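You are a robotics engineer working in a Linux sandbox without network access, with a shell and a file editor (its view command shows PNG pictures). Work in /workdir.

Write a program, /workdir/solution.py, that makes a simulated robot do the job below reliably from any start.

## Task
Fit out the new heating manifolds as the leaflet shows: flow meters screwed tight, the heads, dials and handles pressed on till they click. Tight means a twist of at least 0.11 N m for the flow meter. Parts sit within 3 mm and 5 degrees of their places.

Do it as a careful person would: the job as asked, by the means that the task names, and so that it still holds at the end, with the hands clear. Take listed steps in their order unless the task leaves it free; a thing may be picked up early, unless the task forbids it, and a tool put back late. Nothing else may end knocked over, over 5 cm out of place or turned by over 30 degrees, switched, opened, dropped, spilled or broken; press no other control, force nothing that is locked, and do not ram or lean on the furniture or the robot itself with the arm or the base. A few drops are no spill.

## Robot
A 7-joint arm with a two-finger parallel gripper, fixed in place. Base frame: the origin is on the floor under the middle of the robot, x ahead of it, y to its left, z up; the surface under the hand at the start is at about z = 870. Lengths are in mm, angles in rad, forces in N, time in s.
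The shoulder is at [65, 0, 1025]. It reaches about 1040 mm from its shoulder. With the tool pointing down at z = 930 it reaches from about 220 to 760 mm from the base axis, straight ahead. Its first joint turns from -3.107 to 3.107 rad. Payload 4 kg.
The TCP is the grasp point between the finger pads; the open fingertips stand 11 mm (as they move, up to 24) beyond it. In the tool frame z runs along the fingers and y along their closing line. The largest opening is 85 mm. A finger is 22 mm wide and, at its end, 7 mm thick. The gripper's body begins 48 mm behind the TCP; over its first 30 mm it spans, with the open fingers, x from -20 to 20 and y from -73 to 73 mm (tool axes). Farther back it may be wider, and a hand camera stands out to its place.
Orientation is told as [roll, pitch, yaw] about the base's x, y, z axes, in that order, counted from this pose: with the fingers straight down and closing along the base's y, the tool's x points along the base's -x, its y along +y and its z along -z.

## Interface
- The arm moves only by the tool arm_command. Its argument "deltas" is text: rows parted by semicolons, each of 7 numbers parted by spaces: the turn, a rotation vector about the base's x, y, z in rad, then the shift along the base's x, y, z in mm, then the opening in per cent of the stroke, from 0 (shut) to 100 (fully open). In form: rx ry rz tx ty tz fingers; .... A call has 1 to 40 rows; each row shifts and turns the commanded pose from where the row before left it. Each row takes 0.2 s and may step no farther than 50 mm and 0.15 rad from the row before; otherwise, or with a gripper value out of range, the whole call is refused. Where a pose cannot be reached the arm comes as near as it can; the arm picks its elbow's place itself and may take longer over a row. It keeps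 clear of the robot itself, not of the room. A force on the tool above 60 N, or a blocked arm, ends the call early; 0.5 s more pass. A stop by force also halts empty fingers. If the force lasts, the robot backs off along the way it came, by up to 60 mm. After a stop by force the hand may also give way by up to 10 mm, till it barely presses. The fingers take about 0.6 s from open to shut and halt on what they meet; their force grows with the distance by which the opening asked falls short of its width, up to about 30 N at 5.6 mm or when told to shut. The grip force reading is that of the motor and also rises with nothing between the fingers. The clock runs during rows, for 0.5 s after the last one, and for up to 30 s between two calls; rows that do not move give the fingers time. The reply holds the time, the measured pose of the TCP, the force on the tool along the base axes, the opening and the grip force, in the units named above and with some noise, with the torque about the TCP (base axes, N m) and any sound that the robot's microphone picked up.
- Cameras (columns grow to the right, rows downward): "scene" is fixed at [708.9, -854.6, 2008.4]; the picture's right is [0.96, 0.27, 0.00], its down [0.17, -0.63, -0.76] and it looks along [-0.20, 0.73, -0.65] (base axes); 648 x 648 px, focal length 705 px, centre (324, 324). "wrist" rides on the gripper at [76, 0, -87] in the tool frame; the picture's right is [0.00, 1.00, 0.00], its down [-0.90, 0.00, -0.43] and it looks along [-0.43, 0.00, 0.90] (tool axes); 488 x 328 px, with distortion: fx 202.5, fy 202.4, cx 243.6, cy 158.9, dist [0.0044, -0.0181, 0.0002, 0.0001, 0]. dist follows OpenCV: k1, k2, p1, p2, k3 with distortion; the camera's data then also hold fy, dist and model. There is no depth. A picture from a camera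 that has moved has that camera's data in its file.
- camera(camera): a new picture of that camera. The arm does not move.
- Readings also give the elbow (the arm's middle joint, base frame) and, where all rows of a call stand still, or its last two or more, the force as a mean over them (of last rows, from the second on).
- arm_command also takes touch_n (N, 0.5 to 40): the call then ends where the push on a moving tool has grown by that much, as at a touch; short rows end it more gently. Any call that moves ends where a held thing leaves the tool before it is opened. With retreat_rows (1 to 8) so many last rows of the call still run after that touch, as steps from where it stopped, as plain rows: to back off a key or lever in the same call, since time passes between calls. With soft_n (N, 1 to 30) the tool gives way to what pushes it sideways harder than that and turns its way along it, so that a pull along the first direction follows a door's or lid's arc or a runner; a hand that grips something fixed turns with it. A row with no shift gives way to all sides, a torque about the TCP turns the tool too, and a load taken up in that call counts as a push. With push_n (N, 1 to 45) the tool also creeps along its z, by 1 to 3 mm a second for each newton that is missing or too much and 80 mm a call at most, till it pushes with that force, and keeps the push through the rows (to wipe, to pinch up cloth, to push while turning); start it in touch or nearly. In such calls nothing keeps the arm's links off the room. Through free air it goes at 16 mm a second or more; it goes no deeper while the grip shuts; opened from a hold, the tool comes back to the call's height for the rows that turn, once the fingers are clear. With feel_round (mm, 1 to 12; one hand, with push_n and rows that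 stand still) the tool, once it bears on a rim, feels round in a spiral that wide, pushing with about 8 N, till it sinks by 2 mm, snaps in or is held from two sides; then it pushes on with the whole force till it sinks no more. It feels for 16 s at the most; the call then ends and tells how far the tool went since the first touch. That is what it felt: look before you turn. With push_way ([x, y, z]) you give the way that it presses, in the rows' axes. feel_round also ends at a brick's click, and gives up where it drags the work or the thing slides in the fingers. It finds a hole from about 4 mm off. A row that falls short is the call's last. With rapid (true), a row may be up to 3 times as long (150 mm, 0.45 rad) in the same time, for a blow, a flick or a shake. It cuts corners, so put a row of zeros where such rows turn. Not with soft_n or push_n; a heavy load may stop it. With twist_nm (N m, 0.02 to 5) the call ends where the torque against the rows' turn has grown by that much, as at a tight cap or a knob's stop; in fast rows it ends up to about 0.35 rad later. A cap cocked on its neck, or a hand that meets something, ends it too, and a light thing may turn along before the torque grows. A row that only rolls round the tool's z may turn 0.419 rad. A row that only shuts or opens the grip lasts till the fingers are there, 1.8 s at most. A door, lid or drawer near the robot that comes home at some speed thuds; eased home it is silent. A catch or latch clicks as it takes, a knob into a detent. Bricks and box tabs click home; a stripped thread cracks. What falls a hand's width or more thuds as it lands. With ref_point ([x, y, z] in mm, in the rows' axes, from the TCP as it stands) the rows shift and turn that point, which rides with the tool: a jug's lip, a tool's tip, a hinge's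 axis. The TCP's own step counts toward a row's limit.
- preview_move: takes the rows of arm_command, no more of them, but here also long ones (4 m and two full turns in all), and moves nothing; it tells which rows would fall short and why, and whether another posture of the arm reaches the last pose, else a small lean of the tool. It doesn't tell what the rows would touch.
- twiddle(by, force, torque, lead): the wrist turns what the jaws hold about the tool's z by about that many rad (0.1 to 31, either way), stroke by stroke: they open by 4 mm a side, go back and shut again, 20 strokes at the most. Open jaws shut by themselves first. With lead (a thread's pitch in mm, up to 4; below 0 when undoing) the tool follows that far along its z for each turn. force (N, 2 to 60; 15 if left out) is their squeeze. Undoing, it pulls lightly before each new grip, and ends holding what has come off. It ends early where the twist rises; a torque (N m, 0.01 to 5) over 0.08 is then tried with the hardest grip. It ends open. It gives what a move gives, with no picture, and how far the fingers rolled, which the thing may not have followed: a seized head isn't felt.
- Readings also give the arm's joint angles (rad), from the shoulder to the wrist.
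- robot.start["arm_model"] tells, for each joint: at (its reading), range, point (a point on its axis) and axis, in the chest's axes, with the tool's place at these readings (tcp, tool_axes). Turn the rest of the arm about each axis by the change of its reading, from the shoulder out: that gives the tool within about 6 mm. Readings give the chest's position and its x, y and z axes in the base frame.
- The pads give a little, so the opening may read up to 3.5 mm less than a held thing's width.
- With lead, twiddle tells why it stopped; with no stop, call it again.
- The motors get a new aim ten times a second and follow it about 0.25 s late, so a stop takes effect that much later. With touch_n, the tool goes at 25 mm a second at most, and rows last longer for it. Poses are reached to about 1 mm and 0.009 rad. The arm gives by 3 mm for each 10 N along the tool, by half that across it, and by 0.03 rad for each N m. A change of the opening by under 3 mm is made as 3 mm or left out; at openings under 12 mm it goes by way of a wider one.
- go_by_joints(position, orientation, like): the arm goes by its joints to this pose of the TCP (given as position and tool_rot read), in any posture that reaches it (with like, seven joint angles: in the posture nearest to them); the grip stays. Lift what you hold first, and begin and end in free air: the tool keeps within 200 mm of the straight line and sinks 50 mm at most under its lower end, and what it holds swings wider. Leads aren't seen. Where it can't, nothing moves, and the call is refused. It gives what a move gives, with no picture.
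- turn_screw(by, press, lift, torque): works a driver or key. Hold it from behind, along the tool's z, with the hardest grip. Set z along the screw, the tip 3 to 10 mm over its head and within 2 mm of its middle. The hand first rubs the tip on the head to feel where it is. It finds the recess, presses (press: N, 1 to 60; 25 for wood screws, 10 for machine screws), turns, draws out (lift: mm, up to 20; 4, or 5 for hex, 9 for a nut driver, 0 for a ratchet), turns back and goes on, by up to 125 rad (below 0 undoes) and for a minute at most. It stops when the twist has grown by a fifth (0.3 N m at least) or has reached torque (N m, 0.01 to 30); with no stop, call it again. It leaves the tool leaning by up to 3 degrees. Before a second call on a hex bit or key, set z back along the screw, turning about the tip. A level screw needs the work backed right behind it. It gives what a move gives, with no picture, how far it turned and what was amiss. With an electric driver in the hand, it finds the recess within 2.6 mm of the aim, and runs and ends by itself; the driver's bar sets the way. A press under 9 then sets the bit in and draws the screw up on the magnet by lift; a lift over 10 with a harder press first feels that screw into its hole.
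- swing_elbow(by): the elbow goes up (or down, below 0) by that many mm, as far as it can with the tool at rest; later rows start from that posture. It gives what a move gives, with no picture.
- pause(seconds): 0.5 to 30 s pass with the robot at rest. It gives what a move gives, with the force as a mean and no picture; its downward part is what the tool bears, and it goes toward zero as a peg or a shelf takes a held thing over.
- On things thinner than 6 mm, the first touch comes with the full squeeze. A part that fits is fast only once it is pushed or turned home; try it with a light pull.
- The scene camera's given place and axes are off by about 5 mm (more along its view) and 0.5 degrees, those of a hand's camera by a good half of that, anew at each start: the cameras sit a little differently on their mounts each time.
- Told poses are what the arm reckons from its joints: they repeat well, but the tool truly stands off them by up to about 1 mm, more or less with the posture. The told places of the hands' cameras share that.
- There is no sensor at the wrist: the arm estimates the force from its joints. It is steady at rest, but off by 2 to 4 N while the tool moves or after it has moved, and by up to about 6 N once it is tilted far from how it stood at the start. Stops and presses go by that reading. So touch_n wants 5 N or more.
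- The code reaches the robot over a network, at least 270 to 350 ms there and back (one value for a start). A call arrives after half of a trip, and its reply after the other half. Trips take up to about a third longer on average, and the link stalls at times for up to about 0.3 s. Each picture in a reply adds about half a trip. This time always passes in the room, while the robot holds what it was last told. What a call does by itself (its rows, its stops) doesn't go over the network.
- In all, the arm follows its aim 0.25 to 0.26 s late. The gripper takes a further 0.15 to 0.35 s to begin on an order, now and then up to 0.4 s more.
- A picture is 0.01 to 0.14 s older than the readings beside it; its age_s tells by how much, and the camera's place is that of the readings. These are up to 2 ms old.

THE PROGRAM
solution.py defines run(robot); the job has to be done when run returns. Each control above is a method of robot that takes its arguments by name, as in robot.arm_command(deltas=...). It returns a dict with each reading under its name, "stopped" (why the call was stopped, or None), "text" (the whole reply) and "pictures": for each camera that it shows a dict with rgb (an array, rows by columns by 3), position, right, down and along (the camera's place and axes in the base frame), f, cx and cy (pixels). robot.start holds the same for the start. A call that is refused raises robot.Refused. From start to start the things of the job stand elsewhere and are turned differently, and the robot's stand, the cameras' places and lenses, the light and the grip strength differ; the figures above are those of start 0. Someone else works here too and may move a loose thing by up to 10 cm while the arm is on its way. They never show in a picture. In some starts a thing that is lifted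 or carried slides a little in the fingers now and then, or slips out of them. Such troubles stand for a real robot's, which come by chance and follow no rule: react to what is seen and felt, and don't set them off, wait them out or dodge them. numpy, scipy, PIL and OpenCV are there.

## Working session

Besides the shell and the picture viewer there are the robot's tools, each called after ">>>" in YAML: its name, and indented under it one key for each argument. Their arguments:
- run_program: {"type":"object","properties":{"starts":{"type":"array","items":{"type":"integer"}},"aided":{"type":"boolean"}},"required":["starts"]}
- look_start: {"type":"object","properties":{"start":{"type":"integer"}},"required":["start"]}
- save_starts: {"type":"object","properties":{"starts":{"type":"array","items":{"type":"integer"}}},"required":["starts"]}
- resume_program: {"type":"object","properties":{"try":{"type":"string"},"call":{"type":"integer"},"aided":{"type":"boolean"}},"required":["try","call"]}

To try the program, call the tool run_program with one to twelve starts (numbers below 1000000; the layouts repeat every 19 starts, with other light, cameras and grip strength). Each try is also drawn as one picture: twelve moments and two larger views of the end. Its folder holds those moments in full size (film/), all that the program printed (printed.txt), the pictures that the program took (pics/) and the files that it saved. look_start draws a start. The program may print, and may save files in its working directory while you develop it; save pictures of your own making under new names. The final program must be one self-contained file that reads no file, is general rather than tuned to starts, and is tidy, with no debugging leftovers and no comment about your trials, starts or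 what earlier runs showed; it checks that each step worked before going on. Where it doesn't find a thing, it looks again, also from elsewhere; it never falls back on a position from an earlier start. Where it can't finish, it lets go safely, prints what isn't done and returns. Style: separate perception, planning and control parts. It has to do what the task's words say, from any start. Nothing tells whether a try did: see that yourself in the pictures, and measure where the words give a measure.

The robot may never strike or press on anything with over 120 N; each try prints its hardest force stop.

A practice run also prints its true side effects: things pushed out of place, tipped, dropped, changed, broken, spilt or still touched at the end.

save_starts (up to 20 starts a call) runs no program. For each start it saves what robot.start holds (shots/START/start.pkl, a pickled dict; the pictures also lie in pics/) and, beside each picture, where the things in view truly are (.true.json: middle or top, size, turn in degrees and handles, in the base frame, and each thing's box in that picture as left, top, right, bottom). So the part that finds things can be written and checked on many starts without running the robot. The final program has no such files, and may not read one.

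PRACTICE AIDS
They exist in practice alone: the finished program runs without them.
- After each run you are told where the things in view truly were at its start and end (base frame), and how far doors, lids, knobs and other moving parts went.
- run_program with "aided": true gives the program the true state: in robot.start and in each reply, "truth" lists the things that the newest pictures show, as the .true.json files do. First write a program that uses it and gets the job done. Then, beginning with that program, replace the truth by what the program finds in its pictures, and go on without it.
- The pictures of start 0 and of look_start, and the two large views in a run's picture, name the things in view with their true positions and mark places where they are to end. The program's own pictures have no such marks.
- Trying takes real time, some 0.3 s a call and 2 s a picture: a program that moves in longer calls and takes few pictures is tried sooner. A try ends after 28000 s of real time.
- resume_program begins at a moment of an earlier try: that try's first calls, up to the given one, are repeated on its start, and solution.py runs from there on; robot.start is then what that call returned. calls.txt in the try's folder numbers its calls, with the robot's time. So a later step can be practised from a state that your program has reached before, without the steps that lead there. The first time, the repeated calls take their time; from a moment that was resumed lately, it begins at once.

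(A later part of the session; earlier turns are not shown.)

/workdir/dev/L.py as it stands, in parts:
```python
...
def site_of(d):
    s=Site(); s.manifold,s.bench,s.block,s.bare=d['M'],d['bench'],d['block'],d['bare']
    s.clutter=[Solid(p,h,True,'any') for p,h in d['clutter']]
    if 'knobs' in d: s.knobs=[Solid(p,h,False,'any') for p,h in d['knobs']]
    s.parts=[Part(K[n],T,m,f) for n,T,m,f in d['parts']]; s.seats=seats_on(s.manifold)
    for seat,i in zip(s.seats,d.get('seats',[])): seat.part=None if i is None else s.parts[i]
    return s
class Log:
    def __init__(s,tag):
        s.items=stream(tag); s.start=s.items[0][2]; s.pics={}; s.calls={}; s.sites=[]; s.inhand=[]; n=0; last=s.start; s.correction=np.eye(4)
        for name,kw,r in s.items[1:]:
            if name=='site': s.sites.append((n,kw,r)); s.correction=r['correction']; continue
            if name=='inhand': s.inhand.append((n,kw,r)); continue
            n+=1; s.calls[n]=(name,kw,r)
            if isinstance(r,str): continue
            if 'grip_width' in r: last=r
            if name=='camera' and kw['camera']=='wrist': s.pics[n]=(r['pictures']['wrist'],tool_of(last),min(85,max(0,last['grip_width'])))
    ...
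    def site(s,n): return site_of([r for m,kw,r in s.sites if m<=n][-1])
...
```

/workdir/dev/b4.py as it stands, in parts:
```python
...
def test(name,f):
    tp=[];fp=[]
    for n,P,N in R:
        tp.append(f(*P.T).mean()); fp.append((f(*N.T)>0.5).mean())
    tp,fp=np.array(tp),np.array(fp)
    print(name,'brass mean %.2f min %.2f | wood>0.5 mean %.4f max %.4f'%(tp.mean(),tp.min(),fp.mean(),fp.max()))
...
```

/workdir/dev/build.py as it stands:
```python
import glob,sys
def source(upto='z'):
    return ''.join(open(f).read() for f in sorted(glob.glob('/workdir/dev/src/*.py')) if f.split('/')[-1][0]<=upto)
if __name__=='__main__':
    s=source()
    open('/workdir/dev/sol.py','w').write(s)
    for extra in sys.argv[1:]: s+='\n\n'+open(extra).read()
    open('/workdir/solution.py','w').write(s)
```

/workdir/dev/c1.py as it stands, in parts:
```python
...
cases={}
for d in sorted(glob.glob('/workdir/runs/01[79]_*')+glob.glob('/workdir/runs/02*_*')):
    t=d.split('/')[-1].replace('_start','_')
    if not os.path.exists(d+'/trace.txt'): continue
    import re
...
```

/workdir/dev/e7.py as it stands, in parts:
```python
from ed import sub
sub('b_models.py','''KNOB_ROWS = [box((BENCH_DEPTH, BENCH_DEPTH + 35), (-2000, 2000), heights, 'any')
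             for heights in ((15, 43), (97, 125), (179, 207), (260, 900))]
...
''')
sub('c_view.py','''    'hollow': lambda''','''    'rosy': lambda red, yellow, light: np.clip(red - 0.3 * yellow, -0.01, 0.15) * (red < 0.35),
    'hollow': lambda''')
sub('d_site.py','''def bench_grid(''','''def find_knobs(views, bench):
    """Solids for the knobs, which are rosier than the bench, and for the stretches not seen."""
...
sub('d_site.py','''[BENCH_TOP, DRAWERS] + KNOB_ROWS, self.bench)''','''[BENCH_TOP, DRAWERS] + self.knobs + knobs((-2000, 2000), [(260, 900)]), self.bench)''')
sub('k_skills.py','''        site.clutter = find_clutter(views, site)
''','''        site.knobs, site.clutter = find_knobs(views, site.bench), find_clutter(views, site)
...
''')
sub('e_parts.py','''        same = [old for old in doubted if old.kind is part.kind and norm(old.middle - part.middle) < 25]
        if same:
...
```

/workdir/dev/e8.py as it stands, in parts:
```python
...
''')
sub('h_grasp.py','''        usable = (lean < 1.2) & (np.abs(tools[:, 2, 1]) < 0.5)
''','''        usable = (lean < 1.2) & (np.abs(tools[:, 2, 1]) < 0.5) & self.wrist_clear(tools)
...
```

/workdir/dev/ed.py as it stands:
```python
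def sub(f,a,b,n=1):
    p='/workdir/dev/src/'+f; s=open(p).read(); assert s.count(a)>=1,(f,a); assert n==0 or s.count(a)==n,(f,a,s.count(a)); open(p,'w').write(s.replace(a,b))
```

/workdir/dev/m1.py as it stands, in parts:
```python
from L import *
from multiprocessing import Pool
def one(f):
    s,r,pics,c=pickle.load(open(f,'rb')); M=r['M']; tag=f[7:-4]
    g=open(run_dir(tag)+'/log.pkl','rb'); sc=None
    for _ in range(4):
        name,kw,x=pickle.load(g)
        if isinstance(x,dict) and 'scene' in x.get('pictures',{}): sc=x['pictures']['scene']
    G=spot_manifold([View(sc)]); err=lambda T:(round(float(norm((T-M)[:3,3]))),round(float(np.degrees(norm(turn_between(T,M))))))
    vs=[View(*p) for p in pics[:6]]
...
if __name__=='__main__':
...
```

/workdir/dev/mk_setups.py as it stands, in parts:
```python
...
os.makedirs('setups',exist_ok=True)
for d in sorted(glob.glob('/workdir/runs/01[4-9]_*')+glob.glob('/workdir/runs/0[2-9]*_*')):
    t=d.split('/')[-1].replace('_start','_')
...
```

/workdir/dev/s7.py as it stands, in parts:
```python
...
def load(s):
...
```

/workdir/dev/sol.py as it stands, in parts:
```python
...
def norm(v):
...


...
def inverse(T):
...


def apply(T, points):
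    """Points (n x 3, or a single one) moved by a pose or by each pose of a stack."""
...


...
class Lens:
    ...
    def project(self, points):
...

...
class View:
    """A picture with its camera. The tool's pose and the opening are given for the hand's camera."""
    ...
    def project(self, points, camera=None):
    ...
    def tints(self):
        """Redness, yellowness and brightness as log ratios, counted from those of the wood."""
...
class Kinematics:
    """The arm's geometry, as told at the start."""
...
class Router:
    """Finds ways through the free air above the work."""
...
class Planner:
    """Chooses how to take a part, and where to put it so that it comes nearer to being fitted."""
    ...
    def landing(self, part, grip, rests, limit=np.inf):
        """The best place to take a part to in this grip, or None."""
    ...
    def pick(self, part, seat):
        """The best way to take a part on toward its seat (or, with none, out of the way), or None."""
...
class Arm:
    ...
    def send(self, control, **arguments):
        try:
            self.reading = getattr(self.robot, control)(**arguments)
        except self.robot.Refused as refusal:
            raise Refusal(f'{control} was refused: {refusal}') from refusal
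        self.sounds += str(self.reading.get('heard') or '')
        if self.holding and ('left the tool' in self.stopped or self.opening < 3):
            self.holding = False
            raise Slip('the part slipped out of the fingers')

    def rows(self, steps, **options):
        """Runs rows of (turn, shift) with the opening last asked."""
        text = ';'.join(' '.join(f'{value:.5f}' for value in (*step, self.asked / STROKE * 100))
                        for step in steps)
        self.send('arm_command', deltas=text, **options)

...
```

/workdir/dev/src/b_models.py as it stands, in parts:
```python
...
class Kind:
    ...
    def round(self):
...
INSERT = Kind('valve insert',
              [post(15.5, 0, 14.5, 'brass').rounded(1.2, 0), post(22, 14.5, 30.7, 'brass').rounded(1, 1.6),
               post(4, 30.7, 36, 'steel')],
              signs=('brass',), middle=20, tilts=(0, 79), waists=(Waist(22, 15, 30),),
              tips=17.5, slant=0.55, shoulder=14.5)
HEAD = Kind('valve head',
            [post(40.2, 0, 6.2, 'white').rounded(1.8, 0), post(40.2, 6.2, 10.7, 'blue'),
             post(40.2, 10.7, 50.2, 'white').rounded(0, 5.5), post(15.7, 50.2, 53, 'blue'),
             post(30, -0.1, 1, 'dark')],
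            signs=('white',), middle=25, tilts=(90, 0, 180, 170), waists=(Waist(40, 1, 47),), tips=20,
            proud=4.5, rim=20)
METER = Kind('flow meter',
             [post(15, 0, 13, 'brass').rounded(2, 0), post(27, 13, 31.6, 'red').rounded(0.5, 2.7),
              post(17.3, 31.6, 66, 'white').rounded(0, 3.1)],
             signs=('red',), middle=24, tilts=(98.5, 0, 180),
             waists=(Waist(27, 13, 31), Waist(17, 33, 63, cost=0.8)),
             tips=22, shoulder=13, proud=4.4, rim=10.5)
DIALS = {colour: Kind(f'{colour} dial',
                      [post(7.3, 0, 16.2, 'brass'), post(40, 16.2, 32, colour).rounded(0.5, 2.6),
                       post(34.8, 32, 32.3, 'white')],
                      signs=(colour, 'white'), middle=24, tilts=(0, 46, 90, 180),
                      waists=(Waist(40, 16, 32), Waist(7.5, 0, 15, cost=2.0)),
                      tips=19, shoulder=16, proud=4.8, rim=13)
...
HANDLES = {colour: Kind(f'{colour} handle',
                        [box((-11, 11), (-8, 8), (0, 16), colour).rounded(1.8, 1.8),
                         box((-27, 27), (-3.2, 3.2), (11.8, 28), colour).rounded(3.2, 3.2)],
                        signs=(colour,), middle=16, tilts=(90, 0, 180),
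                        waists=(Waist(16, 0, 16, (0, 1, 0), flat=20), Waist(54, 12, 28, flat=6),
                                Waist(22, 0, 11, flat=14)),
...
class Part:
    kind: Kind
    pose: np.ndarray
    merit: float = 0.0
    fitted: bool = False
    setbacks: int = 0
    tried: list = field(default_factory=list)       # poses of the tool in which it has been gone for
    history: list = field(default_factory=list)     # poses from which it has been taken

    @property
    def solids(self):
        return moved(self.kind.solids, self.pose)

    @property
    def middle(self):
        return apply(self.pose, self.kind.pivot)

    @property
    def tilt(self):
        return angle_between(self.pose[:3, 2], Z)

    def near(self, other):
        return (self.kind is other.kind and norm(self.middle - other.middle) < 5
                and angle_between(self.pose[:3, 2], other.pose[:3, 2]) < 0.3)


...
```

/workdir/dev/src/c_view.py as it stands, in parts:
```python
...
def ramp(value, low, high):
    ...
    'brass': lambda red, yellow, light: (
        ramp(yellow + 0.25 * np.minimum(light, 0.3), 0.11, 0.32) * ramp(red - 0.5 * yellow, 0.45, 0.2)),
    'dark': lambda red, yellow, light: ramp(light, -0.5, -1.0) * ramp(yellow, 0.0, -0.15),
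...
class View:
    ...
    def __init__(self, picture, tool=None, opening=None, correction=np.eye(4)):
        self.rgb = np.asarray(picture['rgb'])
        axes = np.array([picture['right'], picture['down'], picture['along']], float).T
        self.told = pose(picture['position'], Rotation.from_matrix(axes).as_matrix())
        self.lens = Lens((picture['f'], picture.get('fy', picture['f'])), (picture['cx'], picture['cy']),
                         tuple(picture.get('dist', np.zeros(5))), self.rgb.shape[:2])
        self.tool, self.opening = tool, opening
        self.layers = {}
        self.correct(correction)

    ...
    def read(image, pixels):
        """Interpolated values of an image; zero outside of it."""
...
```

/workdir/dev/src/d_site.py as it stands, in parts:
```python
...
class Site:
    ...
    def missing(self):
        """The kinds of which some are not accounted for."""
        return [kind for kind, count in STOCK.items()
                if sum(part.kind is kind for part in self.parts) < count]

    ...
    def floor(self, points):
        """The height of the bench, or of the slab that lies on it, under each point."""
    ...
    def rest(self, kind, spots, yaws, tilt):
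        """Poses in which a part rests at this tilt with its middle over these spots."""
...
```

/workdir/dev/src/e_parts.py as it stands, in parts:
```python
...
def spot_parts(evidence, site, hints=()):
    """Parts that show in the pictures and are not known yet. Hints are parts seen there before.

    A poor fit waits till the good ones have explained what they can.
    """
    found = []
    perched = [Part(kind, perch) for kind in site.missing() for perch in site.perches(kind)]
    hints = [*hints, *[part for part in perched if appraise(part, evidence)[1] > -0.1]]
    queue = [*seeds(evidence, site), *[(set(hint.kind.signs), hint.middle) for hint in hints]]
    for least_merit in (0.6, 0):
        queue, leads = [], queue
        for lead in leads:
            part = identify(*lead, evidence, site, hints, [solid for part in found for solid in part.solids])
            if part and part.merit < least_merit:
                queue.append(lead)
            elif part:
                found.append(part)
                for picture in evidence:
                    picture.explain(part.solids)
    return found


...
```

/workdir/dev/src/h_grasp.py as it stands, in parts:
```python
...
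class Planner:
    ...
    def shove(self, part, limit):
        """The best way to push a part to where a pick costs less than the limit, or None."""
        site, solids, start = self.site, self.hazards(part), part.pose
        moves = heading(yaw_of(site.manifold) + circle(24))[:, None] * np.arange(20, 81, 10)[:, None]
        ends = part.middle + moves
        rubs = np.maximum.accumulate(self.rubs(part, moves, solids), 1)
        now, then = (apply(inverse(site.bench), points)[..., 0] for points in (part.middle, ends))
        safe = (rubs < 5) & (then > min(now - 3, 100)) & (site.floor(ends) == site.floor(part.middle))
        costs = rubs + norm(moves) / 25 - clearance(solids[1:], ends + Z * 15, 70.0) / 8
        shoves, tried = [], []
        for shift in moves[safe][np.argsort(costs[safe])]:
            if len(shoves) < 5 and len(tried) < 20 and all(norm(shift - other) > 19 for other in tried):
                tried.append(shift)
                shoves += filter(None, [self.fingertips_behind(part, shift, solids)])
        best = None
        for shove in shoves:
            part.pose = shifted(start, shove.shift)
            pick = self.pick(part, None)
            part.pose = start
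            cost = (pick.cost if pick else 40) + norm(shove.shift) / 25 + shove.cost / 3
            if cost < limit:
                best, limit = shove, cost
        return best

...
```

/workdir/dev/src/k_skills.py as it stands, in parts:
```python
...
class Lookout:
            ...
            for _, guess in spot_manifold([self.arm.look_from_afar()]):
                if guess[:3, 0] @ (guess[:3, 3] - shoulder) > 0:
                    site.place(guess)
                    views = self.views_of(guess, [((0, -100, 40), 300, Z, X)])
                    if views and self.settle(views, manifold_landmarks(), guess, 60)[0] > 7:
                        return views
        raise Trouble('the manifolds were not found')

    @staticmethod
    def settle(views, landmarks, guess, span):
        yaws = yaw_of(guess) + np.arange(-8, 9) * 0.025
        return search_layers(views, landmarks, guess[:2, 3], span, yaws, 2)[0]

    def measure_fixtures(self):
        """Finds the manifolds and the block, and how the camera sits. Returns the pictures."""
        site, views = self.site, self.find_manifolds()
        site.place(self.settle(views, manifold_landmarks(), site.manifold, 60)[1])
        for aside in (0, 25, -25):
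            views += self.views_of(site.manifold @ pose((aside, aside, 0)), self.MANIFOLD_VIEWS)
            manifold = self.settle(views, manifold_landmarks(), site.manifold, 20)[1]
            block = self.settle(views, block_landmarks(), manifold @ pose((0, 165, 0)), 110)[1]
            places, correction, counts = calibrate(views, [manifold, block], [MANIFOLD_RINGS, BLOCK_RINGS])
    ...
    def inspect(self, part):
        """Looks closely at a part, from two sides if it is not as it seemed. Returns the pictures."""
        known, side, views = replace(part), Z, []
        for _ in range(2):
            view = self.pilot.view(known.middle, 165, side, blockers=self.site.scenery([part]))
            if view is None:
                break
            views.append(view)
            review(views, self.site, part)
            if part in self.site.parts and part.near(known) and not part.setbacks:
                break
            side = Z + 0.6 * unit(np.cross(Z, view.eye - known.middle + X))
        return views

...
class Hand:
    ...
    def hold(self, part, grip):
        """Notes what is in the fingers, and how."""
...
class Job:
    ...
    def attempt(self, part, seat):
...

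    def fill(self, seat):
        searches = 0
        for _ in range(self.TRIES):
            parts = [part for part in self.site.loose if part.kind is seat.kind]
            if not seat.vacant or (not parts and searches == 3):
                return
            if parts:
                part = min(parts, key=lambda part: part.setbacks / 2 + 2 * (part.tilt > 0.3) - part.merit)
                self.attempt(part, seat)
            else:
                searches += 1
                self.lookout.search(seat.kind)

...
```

View /workdir/dev/a.png

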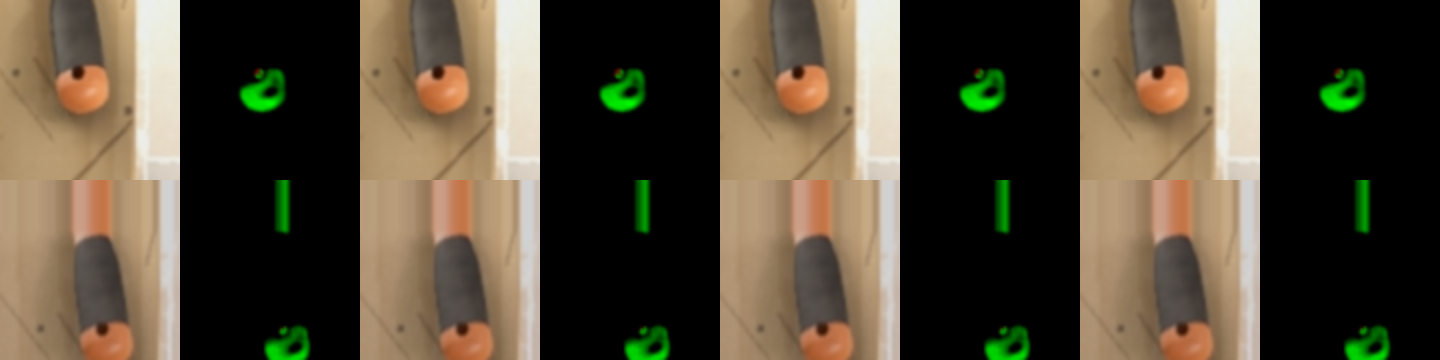

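```bash
cd /workdir/dev; export OMP_NUM_THREADS=1; cat > b5.py <<'E'
from L import *
R=pickle.load(open('brass.pkl','rb'))
for n,P,N in R[::4]:
    r,y,l=P.T; k=y+0.25*np.minimum(l,.3)>0.2
    print(n,np.percentile((r-0.5*y)[k],(5,50,90,98)).round(2),np.percentile(r[k],(5,50,90,98)).round(2))
for tag,p in (('020_27',(-97,-785,11)),('014_4',(-97,-785,11))):
    s,r,pics,c=pickle.load(open(f'setups/{tag}.pkl','rb')); site=site_of(r); at=apply(site.manifold,p)
    for q in pics:
        v=View(*q,c); px=v.project(at)
        if 15<px[0]<470 and 5<px[1]<325:
            t=v.tints()[:,int(px[1])-10:int(px[1])+10,int(px[0])-10:int(px[0])+10].reshape(3,-1); r_,y,l=t; k=y+0.25*np.minimum(l,.3)>0.2
            if k.any(): print(tag,np.percentile((r_-0.5*y)[k],(5,50,90)).round(2),np.percentile(r_[k],(5,50,90)).round(2),np.percentile(y[k],(5,50,90)).round(2))
E
python b5.py
```

```text
014_1 [-0.3  -0.13 -0.05  0.02] [0.04 0.17 0.37 0.57]
014_4 [-0.23 -0.11 -0.03  0.07] [0.01 0.19 0.39 0.6 ]
017_10 [-0.26 -0.11 -0.03  0.05] [-0.01  0.21  0.33  0.57]
017_17 [-0.23 -0.11 -0.03  0.15] [0.02 0.18 0.38 0.63]
019_12 [-0.2  -0.1  -0.03  0.07] [0.04 0.2  0.28 0.5 ]
019_7 [-0.25 -0.11 -0.03  0.07] [0.06 0.2  0.35 0.6 ]
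020_28 [-0.27 -0.12 -0.03  0.15] [0.08 0.2  0.37 0.62]
020_36 [-0.23 -0.11 -0.02  0.17] [0.02 0.17 0.42 0.63]
021_42 [-0.2  -0.09 -0.    0.13] [0.02 0.18 0.36 0.54]
021_54 [-0.24 -0.12 -0.05  0.06] [0.05 0.19 0.28 0.52]
022_69 [-0.22 -0.12 -0.04  0.02] [0.03 0.19 0.27 0.51]
020_27 [0.17 0.22 0.25] [0.24 0.33 0.4 ] [0.14 0.22 0.33]
014_4 [0.19 0.24 0.25] [0.28 0.35 0.41] [0.15 0.23 0.32]
```

```bash
cd /workdir/dev; export OMP_NUM_THREADS=1; cat > e1.py <<'E'
from ed import sub
sub('c_view.py',"0.11, 0.32) * ramp(red - 0.5 * yellow, 0.45, 0.2)),","0.11, 0.32) * ramp(red - 0.5 * yellow, 0.18, 0.05)),")
sub('b_models.py','''    def near(self, other):''','''    @property
    def doubtful(self):
        """Whether it may be no more than a stain or a shadow."""
        return self.merit < 0.62 and not self.history

    def near(self, other):''')
sub('d_site.py',"if sum(part.kind is kind for part in self.parts) < count]","if sum(part.kind is kind and not part.doubtful for part in self.parts) < count]")
sub('e_parts.py','''    for least_merit in (0.6, 0):
''','''    for strict in (True, False):
''')
sub('e_parts.py',"if part and part.merit < least_merit:","if part and strict and part.doubtful:")
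sub('k_skills.py',"if part in self.site.parts and part.near(known) and not part.setbacks:","if part in self.site.parts and part.near(known) and not (part.setbacks or part.doubtful):")
sub('k_skills.py','''            parts = [part for part in self.site.loose if part.kind is seat.kind]
            if not seat.vacant or (not parts and searches == 3):
                return
            if parts:
                part = min(parts, key=lambda part: part.setbacks / 2 + 2 * (part.tilt > 0.3) - part.merit)
                self.attempt(part, seat)
''','''            parts = [part for part in self.site.loose if part.kind is seat.kind
                     and (not part.doubtful or part.setbacks <= 2 * searches or searches == 3)]
            if not seat.vacant or (not parts and searches == 3):
                return
            if parts:
                self.attempt(min(parts, key=self.bother), seat)
''')
sub('k_skills.py','''    def fill(self, seat):
        searches = 0''','''    @staticmethod
    def bother(part):
        return part.setbacks / 2 + 2 * (part.tilt > 0.3) + 3 * part.doubtful - part.merit

    def fill(self, seat):
        searches = 0''')
E
python e1.py; python build.py rec.py
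cat > sl1.py <<'E'
from L import *
import gc
for d in sorted(glob.glob('/workdir/runs/01[4-9]_*')+glob.glob('/workdir/runs/02*_*')):
    if not os.path.exists(d+'/trace.txt') or 'Slip' not in open(d+'/trace.txt').read(): continue
    L=Log(d.split('/')[-1].replace('_start','_')); Mi=inverse(L.sites[0][2]['M']); hold=None; n0=0
    for n,(name,kw,r) in L.calls.items():
        if isinstance(r,str) or 'grip_width' not in r: continue
        p=apply(Mi,r['position'])
        if name=='arm_command' and kw['deltas'].split()[-1]=='0.00000' and r['grip_width']>5 and hold is None: hold=[(r['time'],p)]; n0+=1; w=r['grip_width']
        elif hold is not None:
            hold.append((r['time'],p))
            if 'left the tool' in (r['stopped'] or '') or r['grip_width']<3:
                P=np.array([q for t,q in hold]); print(d[14:],'pick',n0,'w',round(w),name[:3],'t %.1f-%.1f'%(hold[-2][0]-hold[0][0],r['time']-hold[0][0]),'len %.0f'%norm(np.diff(P,axis=0)).sum(),P[0].round(),P[-1].round()); hold=None
            elif name=='twiddle' or name=='arm_command' and kw['deltas'].split()[-1]!='0.00000': hold=None
    del L; gc.collect()
E
python sl1.py
```

```text
014_start2 pick 6 w 22 go_ t 3.8-6.7 len 386 [215. 219.  40.] [ 95.  50. 334.]
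014_start4 pick 3 w 22 arm t 0.0-2.1 len 35 [169.  10.  40.] [169.   9.  76.]
014_start4 pick 18 w 26 go_ t 3.9-5.7 len 148 [123. 165.  31.] [ 84. 183. 143.]
014_start4 pick 21 w 27 arm t 2.6-4.2 len 105 [ 157. -150.   31.] [ 157. -150.  136.]
017_start5 pick 6 w 22 arm t 0.0-1.7 len 27 [ 45. 124.  41.] [ 46. 124.  68.]
017_start5 pick 11 w 40 arm t 2.6-3.5 len 54 [ 187. -351.   33.] [ 187. -352.   87.]
017_start5 pick 15 w 40 go_ t 3.9-6.9 len 118 [  64. -403.   31.] [  74. -410.  138.]
017_start5 pick 20 w 26 arm t 0.0-2.3 len 40 [ -76. -625.   28.] [ -76. -625.   68.]
017_start5 pick 21 w 27 go_ t 3.9-6.9 len 323 [ -78. -623.   28.] [   6. -427.  174.]
017_start5 pick 24 w 26 arm t 0.0-1.7 len 28 [ 130. -332.   27.] [ 131. -332.   55.]
017_start5 pick 29 w 66 go_ t 6.6-9.7 len 840 [-115.  188.   24.] [ 109. -409.  138.]
017_start5 pick 42 w 16 arm t 2.6-3.9 len 105 [  -2. -479.   27.] [  -2. -478.  132.]
019_start10 pick 6 w 22 go_ t 6.8-8.5 len 263 [134.  35.  39.] [  91. -115.  163.]
019_start10 pick 10 w 40 go_ t 7.9-10.5 len 125 [  38. -377.   30.] [  27. -362.  138.]
019_start10 pick 18 w 40 go_ t 4.0-7.2 len 434 [  56. -601.   41.] [  64. -274.  186.]
019_start10 pick 23 w 27 arm t 0.0-1.6 len 24 [  31. -537.   30.] [  31. -538.   53.]
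019_start8 pick 27 w 17 arm t 3.1-4.6 len 92 [ -42. -208.  124.] [ -42. -208.  216.]
020_start19 pick 2 w 67 go_ t 16.2-19.3 len 203 [-3. 23. 42.] [ 93. -19. 142.]
020_start19 pick 10 w 40 go_ t 10.3-12.9 len 444 [  47. -472.   28.] [  14. -360.  190.]
020_start27 pick 3 w 17 arm t 0.0-1.6 len 23 [124.  12.  29.] [124.  12.  52.]
020_start27 pick 13 w 40 go_ t 11.5-14.6 len 201 [ 132. -516.   33.] [ 115. -441.  194.]
020_start32 pick 27 w 54 go_ t 13.4-15.4 len 170 [  56. -430.   23.] [  25. -425.  135.]
020_start34 pick 7 w 40 arm t 0.0-2.3 len 42 [ -60. -380.   42.] [ -60. -380.   84.]
020_start34 pick 29 w 54 go_ t 3.8-5.3 len 111 [ 175. -284.   23.] [ 170. -286.  127.]
020_start34 pick 30 w 54 arm t 18.3-20.1 len 525 [ 186. -330.   25.] [ -75. -509.   56.]
021_start38 pick 6 w 22 go_ t 6.7-7.5 len 172 [162. 108.  41.] [132.  50. 154.]
021_start38 pick 7 w 22 arm t 2.6-4.0 len 106 [-31. 124.  42.] [-32. 124. 148.]
021_start38 pick 21 w 40 go_ t 3.9-6.7 len 217 [  60. -418.   43.] [  64. -310.  178.]
021_start38 pick 35 w 26 arm t 2.7-3.4 len 54 [126. 179.  29.] [126. 179.  83.]
021_start38 pick 55 w 54 arm t 0.0-1.7 len 27 [  32. -425.   24.] [  32. -425.   50.]
021_start50 pick 33 w 26 go_ t 7.7-11.1 len 561 [  12. -453.   28.] [ 115. -151.  442.]
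```

```bash
cd /workdir/dev; export OMP_NUM_THREADS=1; cat > e1.py <<'E'
from ed import sub
sub('h_grasp.py','''        safe = (rubs < 5) & (then > min(now - 3, 100)) & (site.floor(ends) == site.floor(part.middle))
''','''        safe = (then > min(now - 3, 100)) & (site.floor(ends) == site.floor(part.middle))
        safe &= rubs < (5 if np.isinf(limit) else 1.5)
''')
E
python e1.py; python build.py rec.py; cat c2.py | head -40; cat s11.py
```

```text
from L import *
cases=pickle.load(open('channel.pkl','rb'))
def case(name):
    st,kw,r=cases[name]; site=site_of(r); kin=Kinematics(st); return site,site.parts[kw['part']],Planner(kin,site,Router(kin,site))
def describe(site,p,pl,k):
    Mi=inverse(site.manifold); T=k.path[2]; g=k.grip; ends=apply(inverse(g.tool),np.outer((0,66),Z)); ends[:,2]=fingertip(g.width)-ends[:,2]
    s=pl.hazards(p)
    return 'c%.1f w%.0f/%d ends(x,depth)%s gap %.1f/%.1f z%s'%(k.cost,g.width,k.opening,ends[:,[0,2]].round().astype(int).tolist(),pl.gaps(s,T,k.opening),pl.gaps(s,T,g.width),(Mi@T)[:3,2].round(2)[:2])
if __name__=='__main__':
  for name in (sys.argv[1:] or cases):
    site,p,pl=case(name); Mi=inverse(site.manifold); a=(Mi@p.pose)[:3,2]; t=time.time(); k=pl.pick(p,None)
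    pen=clearance(site.fixtures()[1:],apply(p.pose,p.kind.skin)).min()
    print(name,p.kind.name[-5:],apply(Mi,p.middle).round().astype(int),'psi%.0f pen%.1f'%(np.degrees(np.arctan2(a[0],a[1])),pen),describe(site,p,pl,k) if k else None,'%.1fs'%(time.time()-t),flush=True)
from s7 import *
K={k.name:k for k in STOCK}
def seat_for(kind,site):
    M=site.manifold
    if kind is INSERT: return M@pose(RETURN_PORTS[1]-Z*14)
    if kind is HEAD: return M@pose(RETURN_PORTS[1]-Z*6)
    if kind is METER: return M@pose(FLOW_PORTS[1]-Z*14)
    c=kind.name.split()[0]
    if 'dial' in kind.name: return M@pose(POCKETS[c]-Z*16)
    return M@pose(SPINDLES[c]-Z*10)@turn(Z,np.pi/2)
F=pickle.load(open('/workdir/dev/found_all.pkl','rb'))
def setup(s):
    site,vs,st=load(s); site.parts=[Part(K[n],T) for n,T in F[s]]
    site.knobs=[Solid(p,h,False,'any') for p,h in pickle.load(open('/workdir/dev/knobs.pkl','rb'))[s]]
    g=np.array([(x,y,0) for x in range(80,320,30) for y in range(-540,460,30)],float); site.bare=apply(site.bench,g)
    kin=Kinematics(st); return site,kin,Planner(kin,site,Router(kin,site))
if __name__=='__main__':
  for s in eval(sys.argv[1]):
    site,kin,pl=setup(s); out=[]
    for p in sorted(site.parts,key=lambda p:list(STOCK).index(p.kind)):
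        t=time.time(); k=pl.pick(p,Seat(p.kind,seat_for(p.kind,site))); t=time.time()-t
        tag=f"{short(p.kind.name)}{np.degrees(p.tilt):.0f}"
        if k is None: out.append(f"{tag}{apply(inverse(site.manifold),p.middle).round()} NONE {t:.1f}s"); continue
        if len(sys.argv)>2 or k.cost>12.5 or t>5: out.append(f"{tag}{apply(inverse(site.manifold),p.middle)[:2].round()} c{k.cost:.1f} w{k.grip.width:.0f}/{k.opening} sl{np.degrees(k.grip.slant):.0f} {k.landing.manner}{np.degrees(angle_between(k.landing.pose[:3,2],Z)):.0f} {t:.1f}s")
    print(s,'; '.join(out),flush=True)
```

```bash
cd /workdir/dev; export OMP_NUM_THREADS=1; (python s11.py "range(0,10)" > o1.txt 2>&1 &  python s11.py "range(10,19)" > o2.txt 2>&1; wait); cat o1.txt o2.txt | cut -c1-260
cat > u1.py <<'E'
from L import *
L=Log('21_38'); site=L.site(882); M=site.manifold; at=apply(M,(20,-499,25)); p=min(site.loose,key=lambda q:norm(q.middle-at))
kin=Kinematics(L.start); pl=Planner(kin,site,Router(kin,site))
for kind,tilt in ((HEAD,180),(METER,180),(HANDLES['red'],180),(DIALS['red'],180),(INSERT,79)):
    p.kind=kind; p.pose=site.rest(kind,at,0.,np.radians(tilt)); seat=[s for s in site.seats if s.kind is kind][-1]; out=[]
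    for _ in range(4):
        k=pl.pick(p,seat)
        if k is None: out.append('NONE'); break
        p.history.append(p.pose); p.pose=k.landing.pose; out.append('c%.1f sl%d %s%d'%(k.cost,np.degrees(k.grip.slant),k.landing.manner,np.degrees(p.tilt)))
        if k.landing.manner=='fit': break
    print(kind.name,out); p.history.clear()
E
python u1.py
```

```text
0 head90[ 150. -449.] c11.2 w40/56 sl105 flat90 5.8s; meter99[ 1. 14.] c13.7 w66/82 sl92 flat98 6.5s; meter90[ 40. 125.] c15.2 w66/75 sl99 flat98 3.6s; handle90[ 220. -529.] c14.1 w28/44 sl90 flat90 0.9s
1 meter99[ 77. 122.] c13.1 w17/33 sl105 flat98 1.8s; handle90[  71. -643.] c15.3 w28/44 sl90 flat90 0.2s; handle90[ 177. -456.] c15.0 w28/44 sl90 flat90 0.2s
2 meter98[-111.  272.] c12.9 w66/82 sl97 flat98 1.6s; handle90[ 225. -620.] c16.6 w28/44 sl90 flat90 0.1s
3 meter99[ 102. -136.] c13.7 w66/82 sl90 flat98 2.1s; meter99[ 97. -43.] c15.1 w66/75 sl90 flat98 0.7s
4 meter98[ 9. 11.] c13.0 w66/82 sl91 flat98 1.5s
5 meter98[ 1. 24.] c16.3 w66/82 sl94 flat98 5.9s; meter98[-109.  -31.] c13.0 w27/43 sl105 flat98 2.1s; meter98[-109.  200.] c13.4 w66/82 sl98 flat98 1.5s; dial180[-55. 396.] c14.0 w40/56 sl135 flat90 1.6s
6 head90[ 197. -431.] c6.4 w40/56 sl45 flat0 5.2s; meter98[-78. 355.] c14.7 w27/36 sl105 flat98 2.0s
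7 head90[ -81. -602.] c10.9 w40/56 sl90 flat90 11.2s
8 meter99[ 98. -67.] c12.9 w17/33 sl105 flat98 0.7s; dial180[-62. 393.] c13.9 w40/56 sl135 flat90 0.6s
9 meter99[ 100. -131.] c12.7 w27/43 sl90 flat98 0.6s
10 meter98[74. 63.] c12.8 w66/82 sl99 flat98 2.8s; dial180[144. 206.] c14.0 w40/56 sl135 flat90 1.2s; handle90[ 232. -386.] c14.9 w22/38 sl135 flat90 0.9s
11 meter98[-106.  235.] c19.4 w66/75 sl94 flat98 0.9s
12 meter99[171. 322.] c13.1 w27/43 sl105 flat98 0.5s; meter99[ 4. 13. 27.] NONE 2.0s; meter99[ -5. 104.] c14.9 w27/36 sl105 flat98 3.2s; meter98[-71. 108.] c13.0 w27/43 sl105 flat98 2.5s; dial180[-62. 395.] c13.8 w40/56 sl135 flat90 0.7s; handle90[ 101. -295.]
13 meter99[169.  98.] c12.6 w66/82 sl99 flat98 2.2s
14 insert0[ 11. 389.] c2.6 w22/38 sl15 fit0 5.8s; meter98[ 83. 122.] c12.7 w27/43 sl105 flat98 1.7s; meter99[101. 228.] c13.4 w17/33 sl105 flat98 1.3s; meter98[  -8. -154.] c19.4 w66/75 sl98 flat98 2.6s
15 meter98[ 68. 351.] c17.0 w66/75 sl95 flat98 2.7s
16 meter98[-2.  9.] c13.1 w66/82 sl91 flat98 1.9s; meter98[-107.  228.] c13.1 w66/82 sl98 flat98 0.7s
17 meter98[-4. 24.] c17.1 w66/82 sl105 flat98 1.6s; meter99[ 56. 347.] c12.6 w66/82 sl97 flat98 0.6s; dial180[-93. 390.] c14.1 w40/56 sl135 flat90 0.7s
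18 meter99[128. -36.] c13.5 w27/36 sl120 flat98 0.9s; meter99[ 97. -98.] c13.6 w66/82 sl90 flat98 0.9s; dial180[ 54. 394.] c13.7 w40/56 sl135 flat90 0.7s
valve head ['c12.0 sl135 flat89', 'c6.2 sl59 flat0', 'c0.2 sl0 fit0']
flow meter ['c12.3 sl135 flat98', 'c8.0 sl59 hole0', 'c0.4 sl0 fit0']
red handle ['c13.9 sl135 flat89', 'c7.3 sl75 flat0', 'c1.4 sl0 fit0']
red dial ['c13.2 sl135 flat89', 'c7.7 sl59 hole0', 'c0.7 sl0 fit0']
valve insert ['c4.4 sl14 fit0']
```

```bash
cd /workdir/dev; export OMP_NUM_THREADS=1; python c2.py 2>&1 | cut -c1-170; python build.py rec.py
```

```text
017_0:48 meter [ 0 13 27] psi-14 pen5.4 c13.5 w66/82 ends(x,depth)[[1, 6], [-4, 4]] gap 6.0/6.1 z[-0.04 -0.13] 6.2s
017_1:70  dial [ 0 87 36] psi-148 pen4.6 c3.3 w40/56 ends(x,depth)[[0, -19], [0, 47]] gap 10.0/10.0 z[0. 0.] 0.7s
017_11:53  dial [ 0 -6 36] psi-144 pen5.6 c3.3 w40/56 ends(x,depth)[[0, -19], [0, 47]] gap 10.0/10.0 z[0. 0.] 0.4s
017_12:52 meter [ 4 13 27] psi-32 pen3.5 None 1.8s
017_12:54 meter [ -5 103  27] psi-166 pen6.2 c15.1 w27/36 ends(x,depth)[[14, 9], [-50, -8]] gap 4.2/3.3 z[ 0.44 -0.25] 2.4s
017_12:150 meter [-10  28  27] psi-27 pen-0.1 c24.6 w66/75 ends(x,depth)[[8, 11], [-11, 0]] gap 2.7/3.1 z[-0.29 -0.12] 1.9s
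017_12:174 meter [-9 54 27] psi-31 pen-1.0 None 1.7s
017_12:716 meter [ 3 69 27] psi-38 pen0.9 c22.8 w66/75 ends(x,depth)[[11, 6], [-9, 6]] gap 2.3/2.3 z[-0.02 -0.19] 1.5s
017_12:736 meter [ 0 76 25] psi-37 pen-1.0 None 1.7s
017_14:120 meter [  -8 -154   27] psi2 pen1.2 c20.0 w66/75 ends(x,depth)[[4, 12], [1, 4]] gap 1.0/1.0 z[-0.08 -0.03] 2.4s
017_17:100 meter [-4 24 27] psi-169 pen-1.0 c17.2 w66/82 ends(x,depth)[[1, 16], [-3, -2]] gap 4.3/4.4 z[-0.01 -0.13] 1.5s
017_5:51 meter [ 1 24 27] psi26 pen6.1 c16.4 w66/82 ends(x,depth)[[-7, 8], [9, 4]] gap 4.1/3.9 z[ 0.1  -0.13] 1.7s
019_0:48 meter [ 1 13 27] psi-14 pen5.6 c13.5 w66/82 ends(x,depth)[[2, 6], [-3, 4]] gap 5.9/5.8 z[-0.05 -0.13] 6.0s
019_12:52 meter [ 3 13 27] psi-32 pen3.8 c31.9 w66/75 ends(x,depth)[[7, 6], [-8, -6]] gap 0.6/1.0 z[-0.01  0.04] 3.0s
019_12:54 meter [ -5 103  27] psi-166 pen6.2 c15.0 w27/36 ends(x,depth)[[14, 9], [-50, -8]] gap 4.2/3.4 z[ 0.44 -0.25] 2.2s
019_12:168 meter [ 5 76 27] psi-80 pen-3.7 c25.5 w27/43 ends(x,depth)[[-26, 6], [40, 7]] gap 6.2/5.9 z[ 0.15 -0.03] 5.8s
019_12:769 meter [ 3 77 31] psi-83 pen-2.8 c17.9 w27/43 ends(x,depth)[[-25, 12], [39, -5]] gap 9.6/9.5 z[ 0.03 -0.  ] 7.6s
019_12:790 meter [ 3 76 35] psi-83 pen-2.5 c18.8 w27/43 ends(x,depth)[[-25, 12], [39, -5]] gap 8.5/7.2 z[ 0.12 -0.02] 7.3s
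019_17:100 meter [-4 24 27] psi-170 pen-1.5 c17.2 w66/82 ends(x,depth)[[0, 16], [-4, -2]] gap 4.0/4.4 z[-0.01 -0.12] 1.6s
019_17:165 meter [-7 37 27] psi-170 pen3.6 c14.9 w66/82 ends(x,depth)[[1, 15], [-4, 1]] gap 4.2/4.1 z[-0.05 -0.06] 1.5s
019_17:177 meter [-8 26 27] psi-169 pen1.1 c18.0 w66/82 ends(x,depth)[[0, 15], [-7, -2]] gap 3.9/4.5 z[-0.   -0.12] 1.5s
019_17:622 meter [-11  83  27] psi-180 pen2.5 c13.9 w66/82 ends(x,depth)[[-6, 6], [-6, 6]] gap 8.5/6.8 z[0.   0.02] 1.7s
019_7:48  dial [ 2 59 36] psi99 pen6.0 c3.4 w40/56 ends(x,depth)[[0, -19], [0, 47]] gap 8.7/10.0 z[-0.  0.] 1.3s
019_8:51  dial [ 0 50 36] psi117 pen6.2 c3.3 w40/56 ends(x,depth)[[0, -19], [0, 47]] gap 10.0/10.0 z[-0.  0.] 0.5s
020_19:72 meter [ 1 14 27] psi-14 pen6.2 c13.7 w66/82 ends(x,depth)[[2, 6], [-3, 4]] gap 5.9/5.7 z[-0.05 -0.13] 4.2s
020_27:70  dial [ 1 50 36] psi136 pen5.8 c3.3 w40/56 ends(x,depth)[[0, -19], [0, 47]] gap 10.0/10.0 z[-0.  0.] 0.6s
020_35:130 meter [-3 10 27] psi-8 pen2.5 c13.1 w66/82 ends(x,depth)[[0, 6], [-2, 4]] gap 6.1/5.9 z[-0.04 -0.13] 1.4s
020_36:141 meter [-3 24 27] psi-169 pen-1.4 c17.5 w66/82 ends(x,depth)[[0, 16], [3, -2]] gap 4.0/4.4 z[-0.02 -0.13] 1.6s
021_38:73 meter [ 0 13 27] psi-14 pen5.8 c13.6 w66/82 ends(x,depth)[[-1, 6], [4, 5]] gap 5.7/5.7 z[-0.04 -0.13] 4.2s
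021_38:94 meter [ 2 25 27] psi-54 pen-2.0 c28.8 w27/32 ends(x,depth)[[-26, 17], [31, -15]] gap 0.5/1.0 z[-0.21  0.34] 4.8s
021_38:107 meter [ 5 71 27] psi-81 pen-3.7 c25.5 w27/43 ends(x,depth)[[-26, 6], [40, 7]] gap 7.3/7.3 z[ 0.15 -0.02] 11.4s
021_38:119 meter [ 5 82 27] psi-95 pen-3.8 c24.1 w27/43 ends(x,depth)[[22, 6], [-44, 7]] gap 8.9/8.4 z[0.15 0.01] 11.2s
021_38:1485 meter [ 5 80 31] psi-94 pen-3.6 c18.3 w27/43 ends(x,depth)[[-25, 12], [39, -5]] gap 8.5/7.4 z[-0.01 -0.  ] 17.6s
021_38:1593 meter [ 3 79 36] psi-95 pen-1.6 c16.6 w27/43 ends(x,depth)[[-21, 12], [43, -5]] gap 9.5/9.4 z[0.15 0.02] 15.3s
021_40:75 meter [ 8  0 36] psi-12 pen4.8 c4.3 w27/43 ends(x,depth)[[0, -22], [0, 44]] gap 5.4/7.0 z[ 0. -0.] 0.8s
021_42:73 meter [ 8 11 27] psi-3 pen3.4 c13.2 w66/82 ends(x,depth)[[2, 6], [1, 5]] gap 6.1/6.2 z[ 0.03 -0.13] 2.0s
021_43:51 meter [ 1 24 27] psi26 pen6.4 c16.4 w66/82 ends(x,depth)[[7, 8], [-9, 4]] gap 4.0/4.0 z[ 0.1  -0.13] 3.4s
021_50:53 meter [ -5 103  27] psi-166 pen6.6 c15.0 w27/36 ends(x,depth)[[14, 9], [-50, -8]] gap 3.9/3.4 z[ 0.44 -0.25] 2.1s
021_50:75 meter [ 4 13 27] psi-32 pen3.0 c20.7 w66/82 ends(x,depth)[[-10, 8], [10, 4]] gap 2.8/2.7 z[-0.05 -0.12] 1.9s
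021_50:127 meter [-3 26 27] psi-49 pen-3.3 None 2.8s
021_50:171 meter [ 6 73 27] psi-73 pen-3.0 c27.2 w27/36 ends(x,depth)[[-26, 6], [40, 7]] gap 4.3/4.7 z[ 0.14 -0.04] 5.3s
021_50:713 meter [ 4 77 27] psi-83 pen-4.3 c24.6 w27/36 ends(x,depth)[[-22, 3], [44, 3]] gap 5.1/6.3 z[ 0.1  -0.36] 4.4s
021_50:736 meter [ 4 77 31] psi-81 pen-6.6 c20.3 w27/43 ends(x,depth)[[28, 12], [-36, -5]] gap 9.4/10.0 z[-0.08  0.01] 6.8s
021_50:841 meter [ 4 77 36] psi-81 pen-2.6 c17.8 w27/43 ends(x,depth)[[-25, 12], [39, -5]] gap 7.6/7.0 z[ 0.13 -0.02] 7.0s
021_52:128 meter [  -8 -154   27] psi2 pen1.4 c19.4 w66/75 ends(x,depth)[[4, 11], [2, 4]] gap 1.2/1.3 z[-0.07 -0.03] 2.3s
021_54:162 meter [-2 10 27] psi-8 pen2.1 c13.1 w66/82 ends(x,depth)[[0, 6], [-2, 4]] gap 5.9/6.0 z[-0.04 -0.13] 1.5s
```

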